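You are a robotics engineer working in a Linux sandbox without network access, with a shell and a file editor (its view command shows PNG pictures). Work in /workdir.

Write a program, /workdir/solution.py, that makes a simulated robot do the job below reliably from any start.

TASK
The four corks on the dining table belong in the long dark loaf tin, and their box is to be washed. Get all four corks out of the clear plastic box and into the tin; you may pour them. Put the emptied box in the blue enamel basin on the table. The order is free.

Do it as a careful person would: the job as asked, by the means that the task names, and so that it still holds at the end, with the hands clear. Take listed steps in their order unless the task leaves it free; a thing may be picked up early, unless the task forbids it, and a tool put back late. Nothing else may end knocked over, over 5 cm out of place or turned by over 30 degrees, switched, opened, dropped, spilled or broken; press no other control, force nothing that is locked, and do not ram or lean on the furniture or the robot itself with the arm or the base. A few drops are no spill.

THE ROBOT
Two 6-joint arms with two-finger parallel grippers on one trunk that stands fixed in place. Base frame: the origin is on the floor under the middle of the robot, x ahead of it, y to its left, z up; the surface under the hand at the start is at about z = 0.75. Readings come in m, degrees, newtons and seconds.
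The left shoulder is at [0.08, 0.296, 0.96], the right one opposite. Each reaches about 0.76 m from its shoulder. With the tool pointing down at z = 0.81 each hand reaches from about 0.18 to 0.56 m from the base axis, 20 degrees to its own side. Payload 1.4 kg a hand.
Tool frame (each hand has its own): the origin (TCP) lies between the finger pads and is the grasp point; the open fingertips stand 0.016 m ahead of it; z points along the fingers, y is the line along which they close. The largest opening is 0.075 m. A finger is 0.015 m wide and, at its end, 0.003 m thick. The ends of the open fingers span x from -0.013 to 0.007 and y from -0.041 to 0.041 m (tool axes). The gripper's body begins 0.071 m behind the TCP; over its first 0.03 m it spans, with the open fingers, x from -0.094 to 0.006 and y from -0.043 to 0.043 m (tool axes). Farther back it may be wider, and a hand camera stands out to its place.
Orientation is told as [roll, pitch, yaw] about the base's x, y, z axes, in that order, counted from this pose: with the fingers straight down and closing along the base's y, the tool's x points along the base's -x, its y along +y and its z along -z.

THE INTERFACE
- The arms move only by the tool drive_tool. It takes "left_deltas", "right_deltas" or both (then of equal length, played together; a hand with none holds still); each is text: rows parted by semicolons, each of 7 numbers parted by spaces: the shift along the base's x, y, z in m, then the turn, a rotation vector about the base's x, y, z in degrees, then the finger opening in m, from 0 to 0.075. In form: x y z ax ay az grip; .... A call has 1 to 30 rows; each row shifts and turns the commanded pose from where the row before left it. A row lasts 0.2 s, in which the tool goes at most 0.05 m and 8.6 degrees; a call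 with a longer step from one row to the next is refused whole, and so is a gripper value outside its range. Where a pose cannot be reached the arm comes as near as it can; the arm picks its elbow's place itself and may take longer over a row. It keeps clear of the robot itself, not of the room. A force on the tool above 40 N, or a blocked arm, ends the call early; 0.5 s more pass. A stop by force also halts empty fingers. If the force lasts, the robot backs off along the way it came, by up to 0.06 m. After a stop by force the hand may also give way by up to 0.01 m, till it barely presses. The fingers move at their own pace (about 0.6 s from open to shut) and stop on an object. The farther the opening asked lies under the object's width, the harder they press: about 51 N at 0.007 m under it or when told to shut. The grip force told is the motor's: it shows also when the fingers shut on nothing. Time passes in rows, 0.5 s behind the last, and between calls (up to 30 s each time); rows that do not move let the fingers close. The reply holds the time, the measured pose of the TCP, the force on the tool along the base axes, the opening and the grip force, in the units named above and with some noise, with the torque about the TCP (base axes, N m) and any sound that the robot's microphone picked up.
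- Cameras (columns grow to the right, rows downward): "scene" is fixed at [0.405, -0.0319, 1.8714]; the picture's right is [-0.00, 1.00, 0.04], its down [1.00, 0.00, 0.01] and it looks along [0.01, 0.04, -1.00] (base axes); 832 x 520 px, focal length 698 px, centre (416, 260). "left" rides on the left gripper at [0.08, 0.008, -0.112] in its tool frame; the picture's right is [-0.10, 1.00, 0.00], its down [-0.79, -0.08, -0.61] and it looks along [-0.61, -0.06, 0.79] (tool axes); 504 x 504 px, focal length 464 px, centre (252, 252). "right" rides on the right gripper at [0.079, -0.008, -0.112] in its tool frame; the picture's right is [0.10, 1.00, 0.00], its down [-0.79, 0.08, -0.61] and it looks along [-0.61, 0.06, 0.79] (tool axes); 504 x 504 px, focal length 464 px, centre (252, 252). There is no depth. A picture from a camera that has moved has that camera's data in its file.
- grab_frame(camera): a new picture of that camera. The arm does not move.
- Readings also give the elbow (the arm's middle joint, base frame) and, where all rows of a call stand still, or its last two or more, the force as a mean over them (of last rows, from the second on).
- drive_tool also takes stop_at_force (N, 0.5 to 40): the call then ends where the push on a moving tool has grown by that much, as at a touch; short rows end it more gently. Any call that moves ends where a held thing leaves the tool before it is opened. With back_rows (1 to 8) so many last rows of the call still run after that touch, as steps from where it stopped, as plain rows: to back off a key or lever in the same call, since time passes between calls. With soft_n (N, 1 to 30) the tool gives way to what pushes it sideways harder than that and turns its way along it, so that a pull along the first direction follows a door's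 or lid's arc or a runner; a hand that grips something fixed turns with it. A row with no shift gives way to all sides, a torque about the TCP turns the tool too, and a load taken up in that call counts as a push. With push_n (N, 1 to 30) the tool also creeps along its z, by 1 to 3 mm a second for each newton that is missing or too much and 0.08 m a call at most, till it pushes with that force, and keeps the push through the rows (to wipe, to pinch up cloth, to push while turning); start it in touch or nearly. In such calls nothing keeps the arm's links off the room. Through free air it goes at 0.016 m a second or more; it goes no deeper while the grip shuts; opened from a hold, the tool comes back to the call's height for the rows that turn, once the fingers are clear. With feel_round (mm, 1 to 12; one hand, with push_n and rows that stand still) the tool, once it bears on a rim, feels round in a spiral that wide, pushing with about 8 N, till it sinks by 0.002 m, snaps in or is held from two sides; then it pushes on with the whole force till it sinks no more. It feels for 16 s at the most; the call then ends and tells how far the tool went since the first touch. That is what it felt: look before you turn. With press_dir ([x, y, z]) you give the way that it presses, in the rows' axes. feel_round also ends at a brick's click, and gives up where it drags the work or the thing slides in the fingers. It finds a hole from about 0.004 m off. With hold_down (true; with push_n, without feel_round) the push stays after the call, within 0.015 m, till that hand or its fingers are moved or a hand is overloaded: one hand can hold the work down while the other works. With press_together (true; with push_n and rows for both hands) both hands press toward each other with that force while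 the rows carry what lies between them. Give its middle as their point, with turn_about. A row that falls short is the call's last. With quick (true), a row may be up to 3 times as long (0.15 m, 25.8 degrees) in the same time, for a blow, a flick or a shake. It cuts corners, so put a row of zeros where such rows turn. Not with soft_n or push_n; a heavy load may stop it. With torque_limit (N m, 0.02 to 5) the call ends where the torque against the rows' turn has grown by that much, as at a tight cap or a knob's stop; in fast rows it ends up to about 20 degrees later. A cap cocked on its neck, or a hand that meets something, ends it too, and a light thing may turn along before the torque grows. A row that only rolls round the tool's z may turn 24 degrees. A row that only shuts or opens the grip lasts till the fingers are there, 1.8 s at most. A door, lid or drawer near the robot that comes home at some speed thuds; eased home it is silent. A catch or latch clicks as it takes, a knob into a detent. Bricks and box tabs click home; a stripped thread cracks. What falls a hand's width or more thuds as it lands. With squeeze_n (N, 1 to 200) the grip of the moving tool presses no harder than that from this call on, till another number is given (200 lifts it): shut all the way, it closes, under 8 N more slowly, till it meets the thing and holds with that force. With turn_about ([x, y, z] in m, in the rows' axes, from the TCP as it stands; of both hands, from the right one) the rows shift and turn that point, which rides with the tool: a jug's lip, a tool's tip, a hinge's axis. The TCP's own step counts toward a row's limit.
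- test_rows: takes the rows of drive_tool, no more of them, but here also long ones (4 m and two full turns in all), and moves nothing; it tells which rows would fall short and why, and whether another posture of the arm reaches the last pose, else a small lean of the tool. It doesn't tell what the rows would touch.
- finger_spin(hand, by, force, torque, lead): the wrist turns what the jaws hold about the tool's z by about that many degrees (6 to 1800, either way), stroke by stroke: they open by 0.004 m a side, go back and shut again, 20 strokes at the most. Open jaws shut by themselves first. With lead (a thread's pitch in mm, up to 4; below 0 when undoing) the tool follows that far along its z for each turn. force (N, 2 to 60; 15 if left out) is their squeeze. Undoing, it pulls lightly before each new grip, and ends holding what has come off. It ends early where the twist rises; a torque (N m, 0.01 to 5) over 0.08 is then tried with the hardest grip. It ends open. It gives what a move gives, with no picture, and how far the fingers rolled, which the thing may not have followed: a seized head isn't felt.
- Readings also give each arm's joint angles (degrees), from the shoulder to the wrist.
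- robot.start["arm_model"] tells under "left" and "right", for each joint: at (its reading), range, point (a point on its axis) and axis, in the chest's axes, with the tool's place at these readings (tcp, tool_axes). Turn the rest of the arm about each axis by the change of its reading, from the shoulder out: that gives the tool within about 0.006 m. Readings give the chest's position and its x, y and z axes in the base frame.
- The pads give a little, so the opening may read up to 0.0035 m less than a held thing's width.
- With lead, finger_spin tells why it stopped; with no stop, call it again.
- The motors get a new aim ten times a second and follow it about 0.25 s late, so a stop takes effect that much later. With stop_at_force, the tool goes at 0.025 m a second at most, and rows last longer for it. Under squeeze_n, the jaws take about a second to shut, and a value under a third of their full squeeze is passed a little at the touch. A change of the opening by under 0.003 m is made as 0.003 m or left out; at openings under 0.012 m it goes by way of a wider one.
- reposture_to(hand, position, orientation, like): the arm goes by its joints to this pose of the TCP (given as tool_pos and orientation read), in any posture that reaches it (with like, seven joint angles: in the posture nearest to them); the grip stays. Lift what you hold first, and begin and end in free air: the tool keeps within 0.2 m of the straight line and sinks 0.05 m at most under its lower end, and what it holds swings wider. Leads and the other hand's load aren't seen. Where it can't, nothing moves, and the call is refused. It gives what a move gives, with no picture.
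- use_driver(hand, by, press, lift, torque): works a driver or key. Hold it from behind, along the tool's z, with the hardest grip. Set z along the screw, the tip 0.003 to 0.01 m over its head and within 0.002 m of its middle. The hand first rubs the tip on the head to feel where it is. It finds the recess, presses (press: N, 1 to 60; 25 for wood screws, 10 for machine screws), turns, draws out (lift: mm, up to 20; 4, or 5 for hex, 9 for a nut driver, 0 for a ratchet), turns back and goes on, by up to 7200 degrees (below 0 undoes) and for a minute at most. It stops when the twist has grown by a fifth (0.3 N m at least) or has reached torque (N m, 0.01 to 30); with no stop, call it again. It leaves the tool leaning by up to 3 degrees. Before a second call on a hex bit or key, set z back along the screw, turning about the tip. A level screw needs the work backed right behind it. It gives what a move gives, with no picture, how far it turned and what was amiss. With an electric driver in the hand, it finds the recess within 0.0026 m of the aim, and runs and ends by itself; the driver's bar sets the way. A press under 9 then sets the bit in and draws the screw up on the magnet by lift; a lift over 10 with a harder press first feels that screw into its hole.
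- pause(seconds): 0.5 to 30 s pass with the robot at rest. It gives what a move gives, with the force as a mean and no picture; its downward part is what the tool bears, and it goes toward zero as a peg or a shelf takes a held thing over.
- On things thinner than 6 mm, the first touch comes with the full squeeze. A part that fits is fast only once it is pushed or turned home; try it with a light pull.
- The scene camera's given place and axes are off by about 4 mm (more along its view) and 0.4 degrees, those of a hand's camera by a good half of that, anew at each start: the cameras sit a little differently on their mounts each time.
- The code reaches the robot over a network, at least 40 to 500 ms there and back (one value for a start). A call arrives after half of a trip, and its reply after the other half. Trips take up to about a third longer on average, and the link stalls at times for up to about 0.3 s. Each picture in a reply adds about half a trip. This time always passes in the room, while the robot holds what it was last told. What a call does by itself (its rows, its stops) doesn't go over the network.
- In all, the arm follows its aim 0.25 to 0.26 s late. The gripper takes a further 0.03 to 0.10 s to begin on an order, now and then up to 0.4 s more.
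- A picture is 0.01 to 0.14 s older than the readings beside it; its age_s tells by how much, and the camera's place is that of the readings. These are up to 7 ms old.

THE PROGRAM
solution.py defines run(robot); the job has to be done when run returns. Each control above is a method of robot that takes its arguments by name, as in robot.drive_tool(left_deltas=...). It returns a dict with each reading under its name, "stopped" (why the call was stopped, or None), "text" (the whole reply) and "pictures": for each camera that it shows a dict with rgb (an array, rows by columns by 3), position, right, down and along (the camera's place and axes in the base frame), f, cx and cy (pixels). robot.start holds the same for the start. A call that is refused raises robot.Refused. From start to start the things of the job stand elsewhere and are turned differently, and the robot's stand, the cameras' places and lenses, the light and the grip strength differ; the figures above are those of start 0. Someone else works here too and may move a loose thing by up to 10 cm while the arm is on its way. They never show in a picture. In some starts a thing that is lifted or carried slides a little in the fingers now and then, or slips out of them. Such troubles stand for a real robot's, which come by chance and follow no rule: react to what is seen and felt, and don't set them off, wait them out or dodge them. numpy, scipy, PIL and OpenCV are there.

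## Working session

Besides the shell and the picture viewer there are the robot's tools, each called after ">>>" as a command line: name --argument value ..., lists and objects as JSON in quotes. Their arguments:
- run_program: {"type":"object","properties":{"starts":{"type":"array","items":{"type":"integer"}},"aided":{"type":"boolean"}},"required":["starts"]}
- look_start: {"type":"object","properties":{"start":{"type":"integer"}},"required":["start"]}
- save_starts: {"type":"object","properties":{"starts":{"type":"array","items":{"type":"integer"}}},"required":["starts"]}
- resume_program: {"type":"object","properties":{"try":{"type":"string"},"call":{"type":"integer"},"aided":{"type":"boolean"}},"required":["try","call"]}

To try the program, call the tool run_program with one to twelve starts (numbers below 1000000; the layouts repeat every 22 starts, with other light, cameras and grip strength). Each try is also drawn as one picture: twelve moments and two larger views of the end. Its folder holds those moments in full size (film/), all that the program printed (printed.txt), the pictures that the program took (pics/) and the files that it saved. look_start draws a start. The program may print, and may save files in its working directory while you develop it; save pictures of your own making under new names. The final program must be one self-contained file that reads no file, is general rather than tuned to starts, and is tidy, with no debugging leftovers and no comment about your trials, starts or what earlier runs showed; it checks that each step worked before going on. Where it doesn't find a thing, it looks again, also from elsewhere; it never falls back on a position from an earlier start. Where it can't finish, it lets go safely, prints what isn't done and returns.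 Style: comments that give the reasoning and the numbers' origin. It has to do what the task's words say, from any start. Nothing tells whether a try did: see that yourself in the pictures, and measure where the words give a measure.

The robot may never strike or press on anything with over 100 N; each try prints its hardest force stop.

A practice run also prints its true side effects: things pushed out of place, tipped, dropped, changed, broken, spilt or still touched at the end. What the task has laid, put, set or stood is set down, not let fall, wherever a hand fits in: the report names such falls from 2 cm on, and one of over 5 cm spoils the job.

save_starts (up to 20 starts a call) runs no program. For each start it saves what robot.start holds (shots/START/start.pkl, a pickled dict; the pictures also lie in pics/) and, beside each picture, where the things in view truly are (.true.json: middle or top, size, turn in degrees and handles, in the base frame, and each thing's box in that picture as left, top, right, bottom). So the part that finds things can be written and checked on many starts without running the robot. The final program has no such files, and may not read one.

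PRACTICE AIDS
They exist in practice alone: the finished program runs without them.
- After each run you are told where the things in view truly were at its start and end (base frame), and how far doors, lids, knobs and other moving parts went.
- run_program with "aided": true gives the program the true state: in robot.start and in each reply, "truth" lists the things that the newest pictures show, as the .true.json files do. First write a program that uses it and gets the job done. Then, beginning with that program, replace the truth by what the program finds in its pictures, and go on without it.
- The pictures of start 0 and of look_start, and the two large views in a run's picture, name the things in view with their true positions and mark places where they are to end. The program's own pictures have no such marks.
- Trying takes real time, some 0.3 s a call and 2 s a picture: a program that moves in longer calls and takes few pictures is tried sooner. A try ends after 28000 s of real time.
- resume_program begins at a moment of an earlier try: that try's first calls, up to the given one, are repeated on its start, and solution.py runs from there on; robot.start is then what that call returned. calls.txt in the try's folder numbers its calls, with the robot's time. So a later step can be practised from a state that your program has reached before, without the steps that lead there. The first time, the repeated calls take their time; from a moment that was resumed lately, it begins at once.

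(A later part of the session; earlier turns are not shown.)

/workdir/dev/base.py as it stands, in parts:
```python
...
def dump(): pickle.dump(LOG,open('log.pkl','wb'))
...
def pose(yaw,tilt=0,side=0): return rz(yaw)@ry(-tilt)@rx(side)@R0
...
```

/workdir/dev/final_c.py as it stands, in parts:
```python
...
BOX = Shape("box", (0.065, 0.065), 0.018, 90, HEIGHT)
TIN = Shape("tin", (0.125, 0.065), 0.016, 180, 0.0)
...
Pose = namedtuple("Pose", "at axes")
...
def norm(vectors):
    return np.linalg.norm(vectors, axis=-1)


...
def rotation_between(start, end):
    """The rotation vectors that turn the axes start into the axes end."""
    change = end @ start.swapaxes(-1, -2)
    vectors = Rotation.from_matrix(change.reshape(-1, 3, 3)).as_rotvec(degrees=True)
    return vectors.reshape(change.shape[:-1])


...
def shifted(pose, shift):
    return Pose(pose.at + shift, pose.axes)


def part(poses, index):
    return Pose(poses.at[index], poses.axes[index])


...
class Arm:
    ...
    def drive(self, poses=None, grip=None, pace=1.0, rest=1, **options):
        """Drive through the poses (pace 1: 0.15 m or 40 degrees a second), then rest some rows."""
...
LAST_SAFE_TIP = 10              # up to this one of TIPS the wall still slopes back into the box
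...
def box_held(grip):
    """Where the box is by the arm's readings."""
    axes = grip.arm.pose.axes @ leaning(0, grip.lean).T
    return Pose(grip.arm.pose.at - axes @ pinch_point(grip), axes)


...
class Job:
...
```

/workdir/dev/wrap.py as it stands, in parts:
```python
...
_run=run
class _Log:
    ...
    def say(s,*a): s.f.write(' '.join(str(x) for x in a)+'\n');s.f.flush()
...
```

View /workdir/runs/031_start93004/film.png

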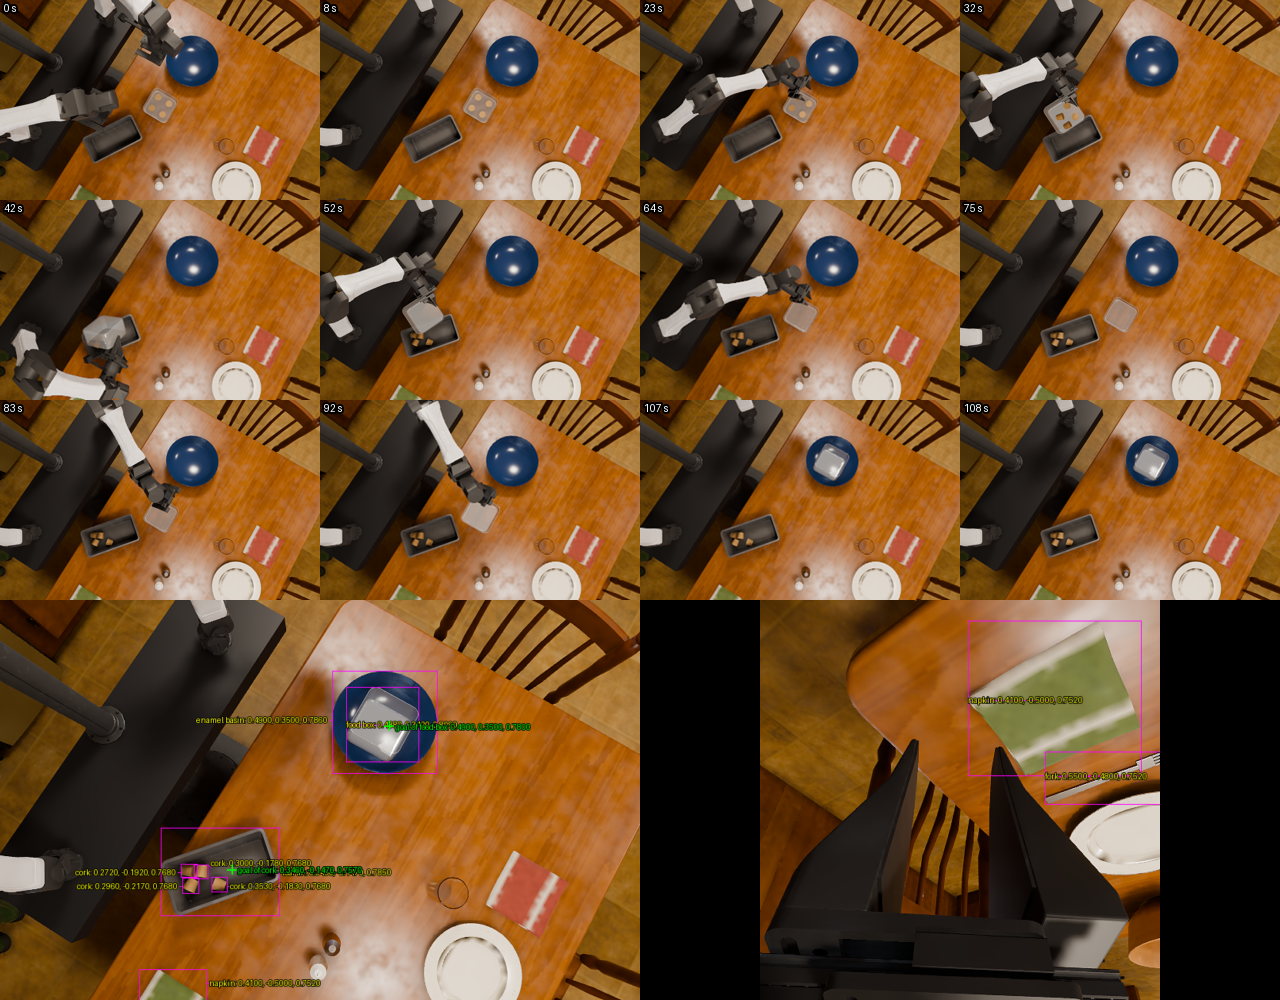

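View /workdir/runs/031_start93007/film.png

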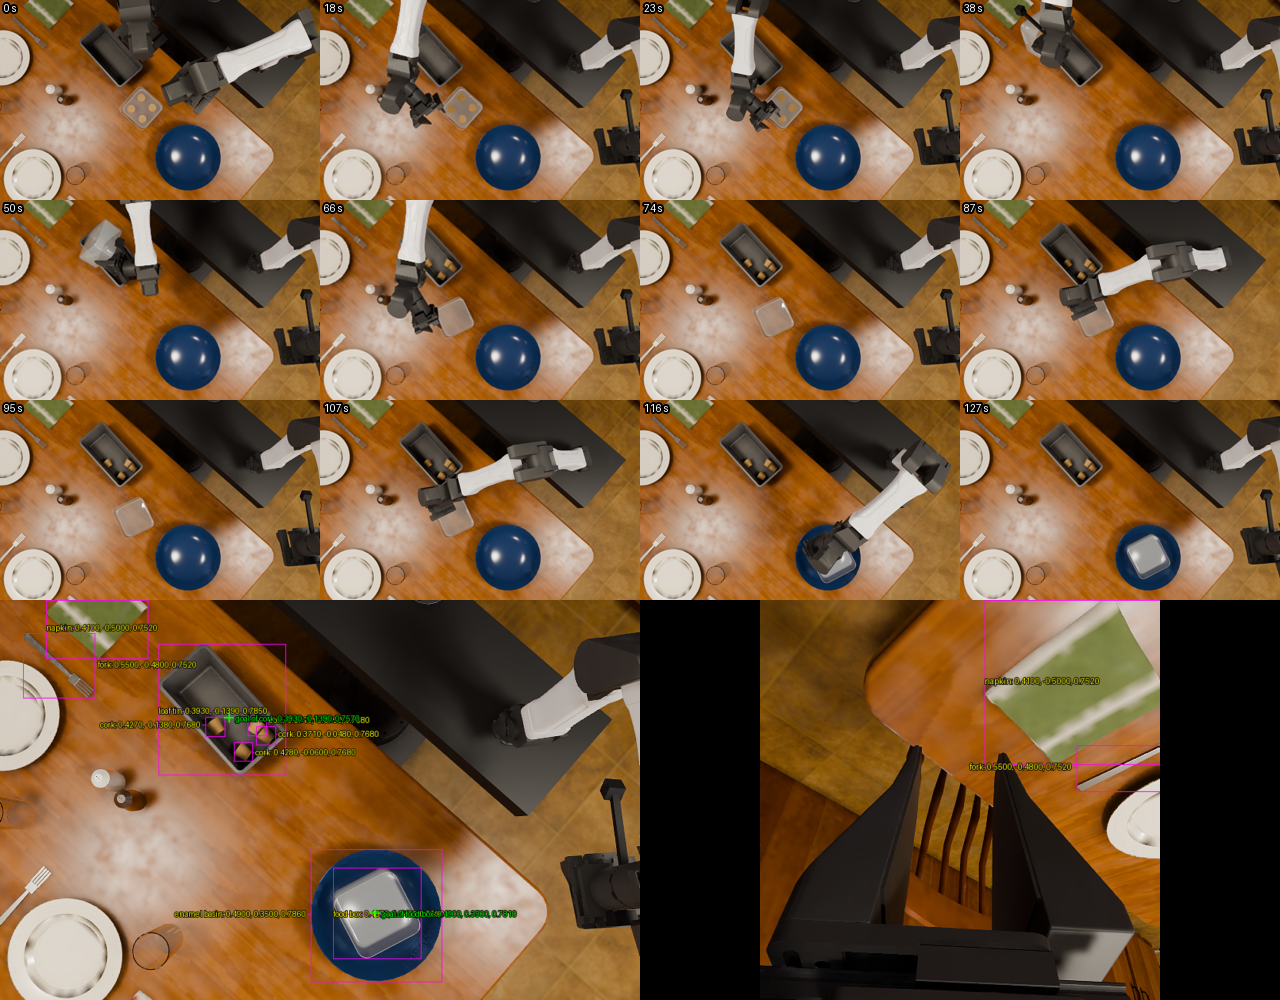

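```bash
cd /workdir && cat runs/031_start93004/calls.txt | sed -n 12,32p; ls runs/031_start93004/film; ls -d runs/*start88010 runs/*start77010 runs/*start41* ; ls dev src; cat dev/wrap.py 2>/dev/null | head -60
python - <<'E'
from PIL import Image
import glob
fs=[f'runs/031_start93004/pics/{n}_scene.png' for n in ('018','020','027','029')]
ims=[Image.open(f).convert('RGB').crop((150,100,500,400)).resize((700,600),Image.LANCZOS) for f in fs]
M=Image.new('RGB',(1400,1200))
for i,im in enumerate(ims): M.paste(im,((i%2)*700,(i//2)*600))
M.save('dev/look_93004.png')
E
```

```text
12 26.6 s drive_tool
13 28.7 s drive_tool
14 31.5 s drive_tool
15 31.7 s grab_frame
16 35.2 s drive_tool
17 35.4 s grab_frame
18 42.4 s drive_tool
19 44.1 s drive_tool
20 47.4 s drive_tool
21 51.8 s drive_tool
22 52.0 s grab_frame
23 55.0 s drive_tool
24 55.2 s grab_frame
25 58.5 s drive_tool
26 58.7 s grab_frame
27 61.3 s drive_tool
28 62.6 s drive_tool
29 64.3 s drive_tool
30 66.4 s drive_tool
31 73.0 s drive_tool
32 74.5 s drive_tool
00_0s.png
01_8s.png
02_23s.png
03_32s.png
04_42s.png
05_52s.png
06_64s.png
07_75s.png
08_83s.png
09_92s.png
10_107s.png
11_108s.png
runs/021_start41000
runs/021_start41001
runs/021_start41002
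runs/021_start41003
runs/021_start41004
runs/021_start41005
runs/021_start41006
runs/021_start41007
runs/021_start41008
runs/021_start41009
runs/021_start41010
runs/021_start41011
runs/022_start41000
runs/025_start77010
runs/028_start88010
dev:
an.py
an2.py
base.py
c1.py
c10.py
c2.py
c3.py
c4.py
c5.py
c6.py
c7.py
c8.py
c9.py
data.py
ev.py
fin.py
final_a.py
final_b.py
final_c.py
flight.py
mont.py
old_sol.py
pour.py
proto.py
quiet.py
scan.py
scan2.py
t.py
t10.py
t11.py
t12.py
t13.py
t14.py
t15.py
t16.py
t17.py
t18.py
t19.py
t2.py
t20.py
t21.py
t22.py
t23.py
t24.py
t25.py
t26.py
t27.py
t28.py
t29.py
t3.py
t30.py
t4.py
t5.py
t6.py
t7.py
t8.py
t9.py
v1.py
v2.py
v3.py
v4.py
v5.py
v6.py
vis0.py
wrap.py
x1.py
x2.py
x3.py
x4.py
x5.py

src:
a_head.py
b_vision.py
c_corks.py
d_arm.py
e_job.py

# ======== development wrapper
import pickle as _pk, traceback as _tb
_run=run
class _Log:
    def __init__(s,r): s.r=r;s.start=r.start;s.Refused=r.Refused;s.LOG=[];s.TR=[];s.last=r.start;s.f=open('log.txt','w')
    def tag(s):
        n=[f.name for f in _tb.extract_stack() if f.name not in('tag','call','run','_run','<module>','drive','look','<lambda>')]
        n=n[len(n)-n[::-1].index('devrun'):] if 'devrun' in n else n[-3:]
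        return '/'.join(n)
    def say(s,*a): s.f.write(' '.join(str(x) for x in a)+'\n');s.f.flush()
    def __getattr__(s,name):
        def call(**k):
            o=getattr(s.r,name)(**k);tag=s.tag();o['tag']=tag
            tr=' '.join('%s(%.0f,%.0f,%.0f|%d,%d)'%(t['name'].split()[-1][:2],*(np.array(t['centre'])*1000),t.get('yaw',0),t.get('tilt',0)) for t in o.get('truth',[]) if t['name'] in('cork','food box','loaf tin','enamel basin'))
            if name=='grab_frame':
                o['read']={a:b for a,b in s.last.items() if a!='pictures'};s.LOG.append(o);s.say('      pic',len(s.LOG)-1,k['camera'],tag)
            else:
                s.last=o;side='left' if 'left_deltas' in k else 'right';s.TR.append((tag,side,None,None,o))
                ex=[l for l in o['text'].split('\n') if not l.startswith(('left_','right_','chest','time','left j','right j'))]
                s.say('%5.1f'%o['time'],side[0],tag,(np.array(o[side+'_tool_pos'])*1000).round().astype(int),'F',o[side+'_contact_force'],'w',o[side+'_grip_width'],o['stopped'] or '',ex or '','\n        T',tr)
            return o
        return call
def _spy(cls,name):
    f=getattr(cls,name)
    def call(*a,**k):
        r=f(*a,**k)
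        def fmt(x):
            if isinstance(x,Place): return '%s(%.0f,%.0f,%.0f|%.0f fit %.2f)'%(x.shape.name,*(x.at*1000),x.yaw,x.fit)
            if isinstance(x,Grip): return 'grip(%s yaw %.0f side %d lean %d)'%(x.arm.side,wrap(x.yaw),x.side,x.lean)
            if isinstance(x,np.ndarray): return str((x*1000).round().astype(int))
            if isinstance(x,(tuple,list)): return ' '.join(fmt(y) for y in x)
            return '%.2f'%x if isinstance(x,(float,np.floating)) else str(x)
        _L.say('      =',name,fmt(r));return r
    setattr(cls,name,call)
for _c,_n in((View,'find'),(View,'corks_in'),(Job,'find_strays'),(Job,'choose_grip'),(Arm,'settle')): _spy(_c,_n)
_print=print
def print(*a): _L.say('PRINT',*a);_print(*a)
_tip=Job.tip
def _tiplog(self,grip,path):
    _L.LOG.append(dict(pictures={},tag='plan',tin=tuple(self.places[TIN][1:]),path=tuple(path),grip=(grip.arm.side,*grip[1:])));return _tip(self,grip,path)
Job.tip=_tiplog
def devrun(r): _run(r)
def run(robot):
    global _L
    _L=_Log(robot)
    try: devrun(_L)
    finally: _pk.dump(_L.LOG,open('log.pkl','wb'));_pk.dump(_L.TR,open('tr.pkl','wb'))
```

View /workdir/dev/look_93004.png

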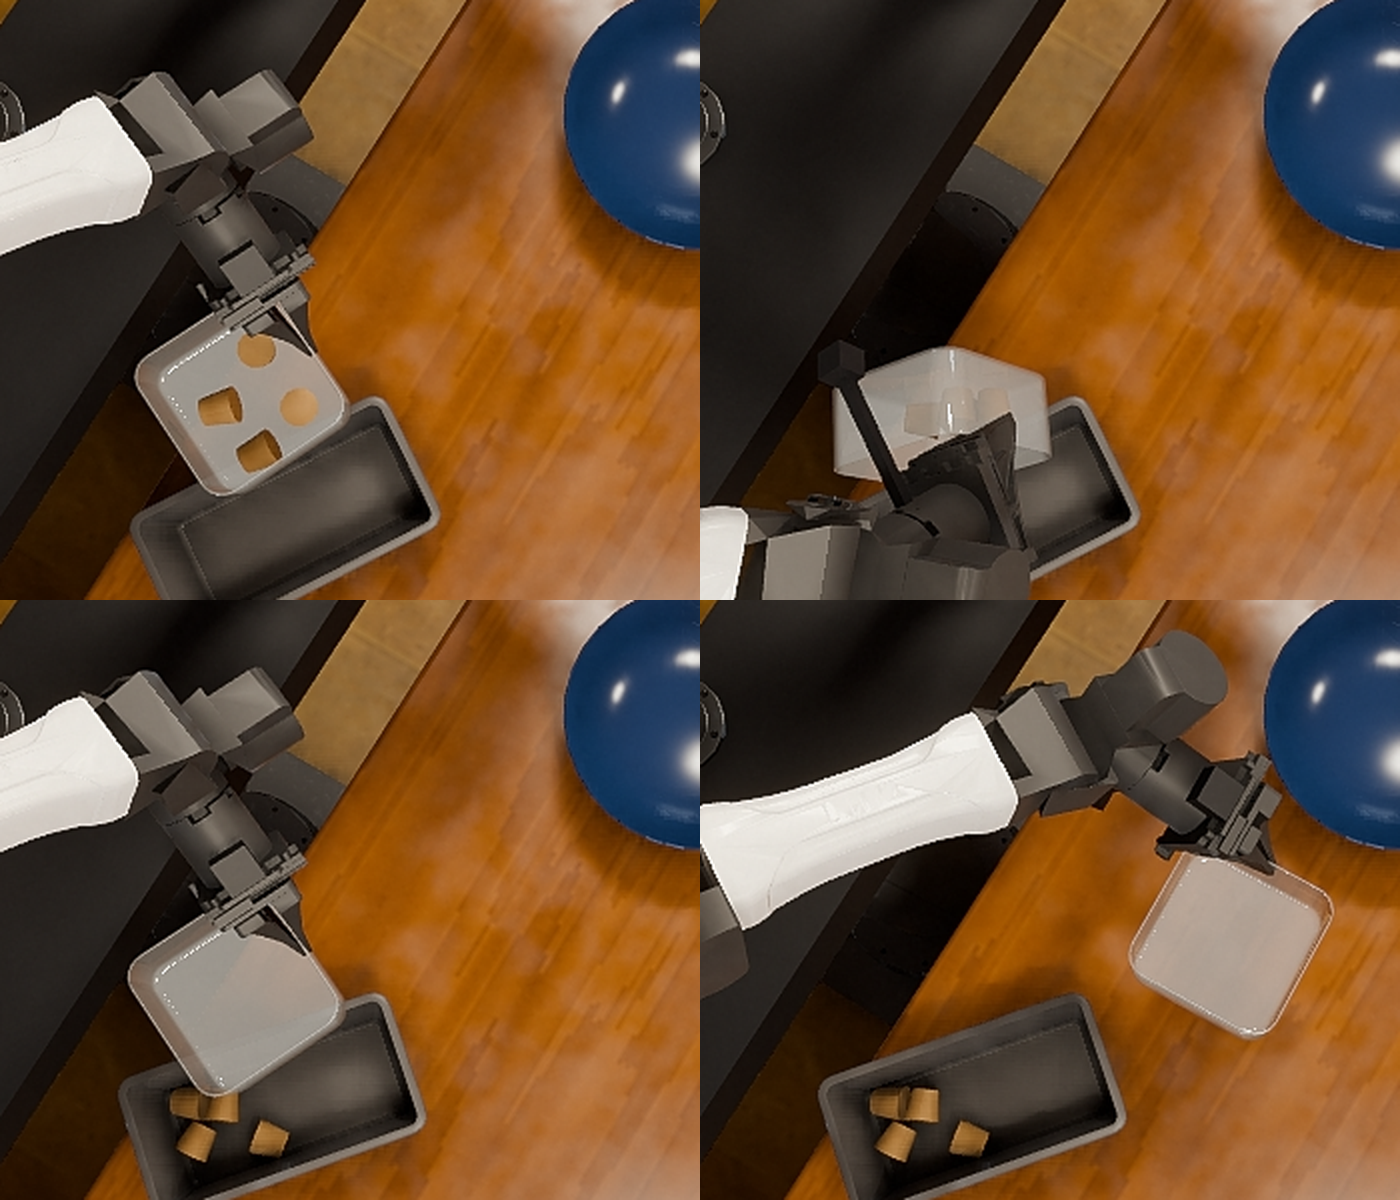

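```bash
cd /workdir && cat > dev/x6.py <<'E'

# ======== experiment: log the truth through the pour
import json as _js
def _tip2(self, grip, path):
    arm = grip.arm
    def peek(label):
        o=self.robot.grab_frame(camera="scene")
        held=box_held(grip)
        _L.say('  PEEK',label,'tool',(arm.pose.at*1000).round(),'aim',(arm.aim.at*1000).round(),'readbox',((held.at-0.035*held.axes[:,2])*1000).round(),'z-axis',held.axes[:,2].round(3))
        for t in o.get('truth',[]):
            if t['name'] in('food box','loaf tin'): _L.say('       ',_js.dumps(t))
        self.robot.grab_frame(camera=arm.side)
    try:
        peek('start')
        arm.drive(part(path, slice(1, LAST_SAFE_TIP + 1)), rest=2)
        peek('safe')
        rest=shifted(part(path, slice(LAST_SAFE_TIP, None)), arm.aim.at - arm.pose.at)
        for i in range(len(rest.at)):
            arm.drive(part(rest,i),pace=0.2,rest=0); peek(i)
        tugs = np.multiply.outer([0.01, -0.014] * 4 + [0], box_held(grip).axes[:, 2])
        arm.drive(Pose(arm.aim.at + tugs, np.stack([arm.aim.axes] * len(tugs))), rest=4)
        peek('tugs')
        return True
    finally:
        reached = norm(rotation_between(arm.aim.axes, path.axes)).argmin()
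        arm.drive(part(path, slice(reached, None, -1)))
        peek('back')
        raise SystemExit
def _tip3(self,grip,path):
    try: _tip2(self,grip,path)
    except SystemExit: raise _Done()
class _Done(Exception): pass
Job.tip=_tip3
def devrun(r):
    try: _run(r)
    except _Done: pass
E
cat dev/final_c.py dev/wrap.py dev/x6.py > solution.py && python -c "import solution"
```

```text
(no output)
```

>>> run_program --starts '[93004,88010]' --aided true

```text
start 93004: the program ran to its end; ended at 59 s after 47 calls; force stops 0; side effects: food box is still touched; picture: runs/032_start93004/film.png
truly, at the start (base frame, m): cork middle [0.5, 0.06, 0.768], turned 90.0 degrees; loaf tin middle [0.363, -0.153, 0.785], turned -122.0 degrees; cork middle [0.5, 0.12, 0.768], turned 90.0 degrees; cork middle [0.44, 0.06, 0.768], turned 90.0 degrees; cork middle [0.44, 0.12, 0.768], turned 90.0 degrees; food box middle [0.47, 0.09, 0.785], turned 90.0 degrees; enamel basin middle [0.49, 0.35, 0.786], turned 90.0 degrees
truly, at the end (base frame, m): cork middle [0.309, -0.188, 0.768], turned 102.0 degrees; loaf tin middle [0.345, -0.147, 0.785], turned -130.0 degrees; cork middle [0.368, -0.166, 0.768], turned -57.0 degrees; cork middle [0.34, -0.163, 0.768], turned -20.0 degrees; cork middle [0.309, -0.227, 0.768], turned -68.0 degrees; food box middle [0.291, -0.073, 0.889], turned 66.0 degrees; enamel basin middle [0.49, 0.35, 0.786], turned 90.0 degrees; pepper shaker middle [0.65, -0.16, 0.792], turned 90.0 degrees; salt shaker middle [0.65, -0.22, 0.792], turned 90.0 degrees

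start 88010: the program ran to its end; ended at 64 s after 47 calls; force stops 0; side effects: food box is still touched; picture: runs/032_start88010/film.png
truly, at the start (base frame, m): cork middle [0.5, 0.06, 0.768], turned 90.0 degrees; loaf tin middle [0.363, -0.153, 0.785], turned -122.0 degrees; cork middle [0.5, 0.12, 0.768], turned 90.0 degrees; cork middle [0.44, 0.06, 0.768], turned 90.0 degrees; cork middle [0.44, 0.12, 0.768], turned 90.0 degrees; food box middle [0.47, 0.09, 0.785], turned 90.0 degrees; enamel basin middle [0.49, 0.35, 0.786], turned 90.0 degrees
truly, at the end (base frame, m): cork middle [0.33, -0.182, 0.768], turned -171.0 degrees; loaf tin middle [0.353, -0.149, 0.785], turned -125.0 degrees; cork middle [0.329, -0.127, 0.768], turned 137.0 degrees; cork middle [0.314, -0.225, 0.768], turned 71.0 degrees; cork middle [0.377, -0.163, 0.775], turned -28.0 degrees; food box middle [0.285, -0.069, 0.893], turned 66.0 degrees; enamel basin middle [0.49, 0.35, 0.786], turned 90.0 degrees; pepper shaker middle [0.65, -0.16, 0.792], turned 90.0 degrees; salt shaker middle [0.65, -0.22, 0.792], turned 90.0 degrees
```

```bash
cd /workdir && cp dev/final_c.py solution.py && for s in 93004 88010; do echo == $s; grep -v "^        T\|pic \|= find\|corks_in" runs/032_start$s/log.txt | cut -c1-260 | sed -n 1,200p; done
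```

```text
== 93004
  4.8 r free_hands/park/travel [ 219 -488 1020] F [3.1, -3.5, 2.9] w 0.075   
  7.7 l free_hands/park/travel [ 219  486 1020] F [1.9, 1.1, 0.9] w 0.075   
      = choose_grip grip(right yaw 0 side -1 lean 60)
 16.4 r pour/take_box/travel [512  50 927] F [-2.4, -3.8, 1.3] w 0.06   
 18.1 r pour/take_box/travel [466 145 921] F [-3.7, -5.8, 0.4] w 0.06   
 19.4 r pour/take_box [468 147 892] F [-2.8, -4.4, 1.3] w 0.06   
 21.8 r pour/take_box/settle [467 148 808] F [0.2, 0.9, 1.8] w 0.06   
      = settle [ 0 -1 -1]
 23.4 r pour/take_box [467 149 808] F [0.1, 0.9, 1.2] w 0.03   
 24.7 r pour/take_box [467 148 807] F [0.1, 1.6, 1.0] w 0.012   
 26.1 r pour/take_box [466 148 807] F [0.1, 0.7, 1.9] w 0.002   
 28.2 r pour/take_box [466 144 901] F [-0.4, -0.1, -1.7] w 0.002   
 31.1 r pour/travel [316 -14 906] F [2.0, 4.8, -0.9] w 0.002   
  PEEK start tool [316. -14. 906.] aim [314. -15. 912.] readbox [277. -67. 884.] z-axis [0.013 0.003 1.   ]
        {"name": "loaf tin", "centre": [0.363, -0.153, 0.785], "size": [0.25, 0.13, 0.07], "yaw": -122.0, "tilt": 0, "foot_top_z": [0.75, 0.82]}
        {"name": "food box", "centre": [0.29, -0.072, 0.884], "size": [0.13, 0.13, 0.07], "yaw": 66.0, "tilt": 3, "foot_top_z": [0.844, 0.923]}
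 35.2 r pour/_tip3/_tip2 [360 -69 954] F [-1.1, -0.4, 1.3] w 0.002   
  PEEK safe tool [360. -69. 954.] aim [360. -67. 954.] readbox [299. -90. 932.] z-axis [ 0.559 -0.804  0.205]
        {"name": "loaf tin", "centre": [0.363, -0.153, 0.785], "size": [0.25, 0.13, 0.07], "yaw": -122.0, "tilt": 0, "foot_top_z": [0.75, 0.82]}
        {"name": "food box", "centre": [0.305, -0.089, 0.91], "size": [0.13, 0.13, 0.07], "yaw": 47.0, "tilt": 76, "foot_top_z": [0.817, 1.004]}
 36.6 r pour/_tip3/_tip2 [360 -68 953] F [0.4, -0.9, 1.4] w 0.002   
  PEEK 0 tool [360. -68. 953.] aim [360. -65. 953.] readbox [299. -89. 931.] z-axis [ 0.56  -0.803  0.206]
        {"name": "loaf tin", "centre": [0.363, -0.153, 0.785], "size": [0.25, 0.13, 0.07], "yaw": -122.0, "tilt": 0, "foot_top_z": [0.75, 0.82]}
        {"name": "food box", "centre": [0.306, -0.088, 0.91], "size": [0.13, 0.13, 0.07], "yaw": 47.0, "tilt": 76, "foot_top_z": [0.815, 1.004]}
 38.8 r pour/_tip3/_tip2 [367 -78 949] F [-2.4, -0.4, 0.1] w 0.002   
  PEEK 1 tool [367. -78. 949.] aim [367. -76. 946.] readbox [304. -96. 929.] z-axis [ 0.566 -0.822  0.064]
        {"name": "loaf tin", "centre": [0.363, -0.153, 0.785], "size": [0.25, 0.13, 0.07], "yaw": -122.0, "tilt": 0, "foot_top_z": [0.75, 0.82]}
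        {"name": "food box", "centre": [0.308, -0.092, 0.907], "size": [0.13, 0.13, 0.07], "yaw": 43.0, "tilt": 84, "foot_top_z": [0.815, 0.998]}
 40.9 r pour/_tip3/_tip2 [375 -88 950] F [-3.1, 0.8, 1.9] w 0.002   
  PEEK 2 tool [375. -88. 950.] aim [375. -87. 943.] readbox [ 311. -104.  933.] z-axis [ 0.568 -0.82  -0.072]
        {"name": "loaf tin", "centre": [0.363, -0.153, 0.785], "size": [0.25, 0.13, 0.07], "yaw": -122.0, "tilt": 0, "foot_top_z": [0.75, 0.82]}
        {"name": "food box", "centre": [0.313, -0.099, 0.909], "size": [0.13, 0.13, 0.07], "yaw": 39.0, "tilt": 92, "foot_top_z": [0.82, 0.999]}
 43.1 r pour/_tip3/_tip2 [ 384 -100  950] F [-4.1, 0.5, 2.5] w 0.0022   
  PEEK 3 tool [ 384. -100.  950.] aim [383. -98. 943.] readbox [ 319. -114.  936.] z-axis [ 0.553 -0.808 -0.202]
        {"name": "loaf tin", "centre": [0.363, -0.153, 0.785], "size": [0.25, 0.13, 0.07], "yaw": -122.0, "tilt": 0, "foot_top_z": [0.75, 0.82]}
        {"name": "food box", "centre": [0.32, -0.108, 0.912], "size": [0.13, 0.13, 0.07], "yaw": 35.0, "tilt": 99, "foot_top_z": [0.819, 1.005]}
 45.2 r pour/_tip3/_tip2 [ 393 -112  949] F [-4.2, 0.0, 3.4] w 0.0022  ['heard: thud'] 
  PEEK 4 tool [ 393. -112.  949.] aim [ 390. -110.  940.] readbox [ 327. -125.  938.] z-axis [ 0.536 -0.775 -0.336]
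        {"name": "loaf tin", "centre": [0.363, -0.153, 0.785], "size": [0.25, 0.13, 0.07], "yaw": -122.0, "tilt": 0, "foot_top_z": [0.75, 0.821]}
        {"name": "food box", "centre": [0.326, -0.117, 0.914], "size": [0.13, 0.13, 0.07], "yaw": 31.0, "tilt": 107, "foot_top_z": [0.818, 1.009]}
 47.4 r pour/_tip3/_tip2 [ 400 -122  946] F [-2.4, 0.9, 2.4] w 0.0022   
  PEEK 5 tool [ 400. -122.  946.] aim [ 398. -120.  937.] readbox [ 333. -134.  939.] z-axis [ 0.505 -0.726 -0.467]
        {"name": "loaf tin", "centre": [0.359, -0.151, 0.785], "size": [0.25, 0.13, 0.07], "yaw": -124.0, "tilt": 1, "foot_top_z": [0.75, 0.821]}
        {"name": "food box", "centre": [0.329, -0.124, 0.914], "size": [0.13, 0.13, 0.07], "yaw": 27.0, "tilt": 115, "foot_top_z": [0.818, 1.01]}
 49.7 r pour/_tip3/_tip2 [ 407 -130  939] F [4.6, -1.7, 0.6] w 0.002   
  PEEK 6 tool [ 407. -130.  939.] aim [ 405. -130.  931.] readbox [ 340. -142.  937.] z-axis [ 0.46  -0.664 -0.59 ]
        {"name": "loaf tin", "centre": [0.351, -0.149, 0.785], "size": [0.25, 0.13, 0.07], "yaw": -127.0, "tilt": 0, "foot_top_z": [0.75, 0.82]}
        {"name": "food box", "centre": [0.332, -0.128, 0.912], "size": [0.13, 0.13, 0.07], "yaw": 23.0, "tilt": 123, "foot_top_z": [0.818, 1.006]}
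 53.4 r pour/_tip3/_tip2 [ 406 -131  935] F [-3.1, 1.9, 1.0] w 0.002   
  PEEK tugs tool [ 406. -131.  935.] aim [ 405. -130.  931.] readbox [ 339. -143.  933.] z-axis [ 0.462 -0.661 -0.591]
        {"name": "loaf tin", "centre": [0.345, -0.147, 0.785], "size": [0.25, 0.13, 0.07], "yaw": -130.0, "tilt": 0, "foot_top_z": [0.75, 0.82]}
        {"name": "food box", "centre": [0.331, -0.13, 0.907], "size": [0.13, 0.13, 0.07], "yaw": 23.0, "tilt": 123, "foot_top_z": [0.813, 1.002]}
 58.4 r pour/_tip3/_tip2 [316 -15 912] F [-0.2, -4.8, -1.4] w 0.002   
  PEEK back tool [316. -15. 912.] aim [314. -15. 912.] readbox [278. -68. 890.] z-axis [ 0.011 -0.005  1.   ]
        {"name": "loaf tin", "centre": [0.345, -0.147, 0.785], "size": [0.25, 0.13, 0.07], "yaw": -130.0, "tilt": 0, "foot_top_z": [0.75, 0.82]}
        {"name": "food box", "centre": [0.291, -0.073, 0.889], "size": [0.13, 0.13, 0.07], "yaw": 66.0, "tilt": 3, "foot_top_z": [0.85, 0.929]}
== 88010
  4.9 r free_hands/park/travel [ 221 -490 1019] F [3.0, -3.3, 3.4] w 0.075   
  7.8 l free_hands/park/travel [ 220  490 1020] F [2.3, 0.8, 1.5] w 0.075   
      = choose_grip grip(right yaw -0 side -1 lean 60)
 16.6 r pour/take_box/travel [521  50 927] F [-7.8, -9.5, -1.5] w 0.06   
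 18.5 r pour/take_box/travel [474 146 922] F [-6.8, -12.9, -0.9] w 0.06   
 19.8 r pour/take_box [474 148 891] F [0.3, -0.7, 1.4] w 0.06   
 22.4 r pour/take_box/settle [474 147 807] F [-0.6, 0.5, 1.9] w 0.06   
      = settle [ 0 -1  0]
 24.2 r pour/take_box [473 147 805] F [0.1, 0.5, 0.5] w 0.03   
 25.6 r pour/take_box [473 147 804] F [-3.0, -6.5, 1.0] w 0.012   
 27.2 r pour/take_box [474 148 804] F [-0.5, 0.5, 0.8] w 0.0021   
 29.3 r pour/take_box [472 145 900] F [4.0, 6.2, -1.7] w 0.0021   
 32.3 r pour/travel [317 -12 907] F [1.8, 4.4, -0.1] w 0.0021   
  PEEK start tool [317. -12. 907.] aim [317. -14. 912.] readbox [279. -64. 885.] z-axis [0.008 0.004 1.   ]
        {"name": "loaf tin", "centre": [0.363, -0.153, 0.785], "size": [0.25, 0.13, 0.07], "yaw": -122.0, "tilt": 0, "foot_top_z": [0.75, 0.82]}
        {"name": "food box", "centre": [0.286, -0.067, 0.888], "size": [0.13, 0.13, 0.07], "yaw": 65.0, "tilt": 3, "foot_top_z": [0.848, 0.927]}
 36.9 r pour/_tip3/_tip2 [363 -67 956] F [-0.4, 0.3, 0.5] w 0.0021   
  PEEK safe tool [363. -67. 956.] aim [363. -66. 954.] readbox [302. -87. 934.] z-axis [ 0.553 -0.806  0.21 ]
        {"name": "loaf tin", "centre": [0.363, -0.153, 0.785], "size": [0.25, 0.13, 0.07], "yaw": -122.0, "tilt": 0, "foot_top_z": [0.75, 0.82]}
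        {"name": "food box", "centre": [0.307, -0.089, 0.918], "size": [0.13, 0.13, 0.07], "yaw": 46.0, "tilt": 76, "foot_top_z": [0.825, 1.012]}
 38.5 r pour/_tip3/_tip2 [363 -67 954] F [-1.1, -0.3, 0.2] w 0.0021   
  PEEK 0 tool [363. -67. 954.] aim [362. -66. 952.] readbox [302. -87. 932.] z-axis [ 0.553 -0.806  0.211]
        {"name": "loaf tin", "centre": [0.363, -0.153, 0.785], "size": [0.25, 0.13, 0.07], "yaw": -122.0, "tilt": 0, "foot_top_z": [0.75, 0.82]}
        {"name": "food box", "centre": [0.308, -0.089, 0.916], "size": [0.13, 0.13, 0.07], "yaw": 47.0, "tilt": 76, "foot_top_z": [0.822, 1.01]}
 41.0 r pour/_tip3/_tip2 [369 -77 944] F [-0.3, 0.8, 1.0] w 0.0021   
  PEEK 1 tool [369. -77. 944.] aim [370. -77. 944.] readbox [306. -95. 925.] z-axis [ 0.572 -0.817  0.074]
        {"name": "loaf tin", "centre": [0.363, -0.153, 0.785], "size": [0.25, 0.13, 0.07], "yaw": -122.0, "tilt": 0, "foot_top_z": [0.75, 0.82]}
        {"name": "food box", "centre": [0.309, -0.096, 0.907], "size": [0.13, 0.13, 0.07], "yaw": 43.0, "tilt": 84, "foot_top_z": [0.816, 0.998]}
 43.5 r pour/_tip3/_tip2 [377 -88 944] F [-3.7, -0.3, 0.0] w 0.0021   
  PEEK 2 tool [377. -88. 944.] aim [377. -88. 941.] readbox [ 313. -105.  928.] z-axis [ 0.564 -0.823 -0.069]
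        {"name": "loaf tin", "centre": [0.363, -0.153, 0.785], "size": [0.25, 0.13, 0.07], "yaw": -122.0, "tilt": 0, "foot_top_z": [0.75, 0.82]}
        {"name": "food box", "centre": [0.315, -0.104, 0.909], "size": [0.13, 0.13, 0.07], "yaw": 39.0, "tilt": 92, "foot_top_z": [0.82, 0.998]}
 45.9 r pour/_tip3/_tip2 [386 -99 944] F [-5.8, 0.9, 0.7] w 0.0022   
  PEEK 3 tool [386. -99. 944.] aim [385. -99. 941.] readbox [ 321. -114.  931.] z-axis [ 0.558 -0.804 -0.204]
        {"name": "loaf tin", "centre": [0.363, -0.153, 0.785], "size": [0.25, 0.13, 0.07], "yaw": -122.0, "tilt": 0, "foot_top_z": [0.75, 0.82]}
        {"name": "food box", "centre": [0.321, -0.112, 0.912], "size": [0.13, 0.13, 0.07], "yaw": 35.0, "tilt": 99, "foot_top_z": [0.818, 1.005]}
 48.4 r pour/_tip3/_tip2 [ 394 -110  944] F [-4.0, 1.0, 0.5] w 0.0022   
  PEEK 4 tool [ 394. -110.  944.] aim [ 393. -110.  939.] readbox [ 328. -123.  934.] z-axis [ 0.539 -0.774 -0.332]
        {"name": "loaf tin", "centre": [0.363, -0.153, 0.785], "size": [0.25, 0.13, 0.07], "yaw": -122.0, "tilt": 0, "foot_top_z": [0.75, 0.82]}
        {"name": "food box", "centre": [0.327, -0.12, 0.913], "size": [0.13, 0.13, 0.07], "yaw": 31.0, "tilt": 107, "foot_top_z": [0.818, 1.008]}
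 50.8 r pour/_tip3/_tip2 [ 404 -122  941] F [-3.6, 0.0, 1.9] w 0.0022   
  PEEK 5 tool [ 404. -122.  941.] aim [ 400. -121.  935.] readbox [ 337. -134.  935.] z-axis [ 0.504 -0.73  -0.461]
        {"name": "loaf tin", "centre": [0.363, -0.153, 0.785], "size": [0.25, 0.13, 0.07], "yaw": -122.0, "tilt": 0, "foot_top_z": [0.75, 0.82]}
        {"name": "food box", "centre": [0.334, -0.13, 0.913], "size": [0.13, 0.13, 0.07], "yaw": 27.0, "tilt": 115, "foot_top_z": [0.817, 1.009]}
 53.2 r pour/_tip3/_tip2 [ 411 -132  936] F [-5.3, 1.7, 3.7] w 0.0022   
  PEEK 6 tool [ 411. -132.  936.] aim [ 408. -131.  930.] readbox [ 344. -143.  934.] z-axis [ 0.467 -0.67  -0.577]
        {"name": "loaf tin", "centre": [0.36, -0.152, 0.785], "size": [0.25, 0.13, 0.07], "yaw": -123.0, "tilt": 0, "foot_top_z": [0.75, 0.82]}
        {"name": "food box", "centre": [0.338, -0.137, 0.911], "size": [0.13, 0.13, 0.07], "yaw": 23.0, "tilt": 122, "foot_top_z": [0.816, 1.006]}
 57.4 r pour/_tip3/_tip2 [ 409 -130  934] F [-2.8, 2.2, 0.7] w 0.0021   
  PEEK tugs tool [ 409. -130.  934.] aim [ 408. -131.  930.] readbox [ 341. -142.  932.] z-axis [ 0.464 -0.664 -0.587]
        {"name": "loaf tin", "centre": [0.353, -0.149, 0.785], "size": [0.25, 0.13, 0.07], "yaw": -125.0, "tilt": 0, "foot_top_z": [0.75, 0.82]}
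        {"name": "food box", "centre": [0.335, -0.134, 0.909], "size": [0.13, 0.13, 0.07], "yaw": 23.0, "tilt": 123, "foot_top_z": [0.815, 1.004]}
 62.7 r pour/_tip3/_tip2 [316 -14 912] F [0.4, -3.6, 0.0] w 0.0021   
  PEEK back tool [316. -14. 912.] aim [317. -14. 912.] readbox [278. -66. 889.] z-axis [ 0.008 -0.007  1.   ]
        {"name": "loaf tin", "centre": [0.353, -0.149, 0.785], "size": [0.25, 0.13, 0.07], "yaw": -125.0, "tilt": 0, "foot_top_z": [0.75, 0.82]}
        {"name": "food box", "centre": [0.285, -0.069, 0.893], "size": [0.13, 0.13, 0.07], "yaw": 66.0, "tilt": 3, "foot_top_z": [0.854, 0.932]}
```

```bash
cd /workdir && cat > dev/x7.py <<'E'

# ======== experiment: log the truth at a few moments of the pour, then stop
class _Done(Exception): pass
_PEEKS=[]
def _tip2(self, grip, path):
    arm = grip.arm
    def peek(label,hand=False):
        o=self.robot.grab_frame(camera="scene")
        d=dict(label=label,pose=tuple(arm.pose),aim=tuple(arm.aim),held=tuple(box_held(grip)),truth=o.get('truth'),scene=o['pictures']['scene'],opening=arm.opening,
               grip=(arm.side,*grip[1:]),tin=tuple(self.places[TIN][1:]),box=tuple(self.places[BOX][1:]),path=tuple(path))
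        if hand: d['hand']=self.robot.grab_frame(camera=arm.side)['pictures'][arm.side]
        _PEEKS.append(d)
    peek('start',True)
    arm.drive(part(path, slice(1, LAST_SAFE_TIP + 1)), rest=2)
    peek('safe',True)
    arm.drive(shifted(part(path, slice(LAST_SAFE_TIP, None)), arm.aim.at - arm.pose.at), pace=0.2, rest=4)
    peek('tipped')
    tugs = np.multiply.outer([0.01, -0.014] * 4 + [0], box_held(grip).axes[:, 2])
    arm.drive(Pose(arm.aim.at + tugs, np.stack([arm.aim.axes] * len(tugs))), rest=4)
    peek('tugs')
    raise _Done()
Job.tip=_tip2
def devrun(r):
    try: _run(r)
    except _Done: pass
    _pk.dump(_PEEKS,open('peeks.pkl','wb'))
E
cat dev/final_c.py dev/wrap.py dev/x7.py > solution.py && python -c "import solution"
```

```text
(no output)
```

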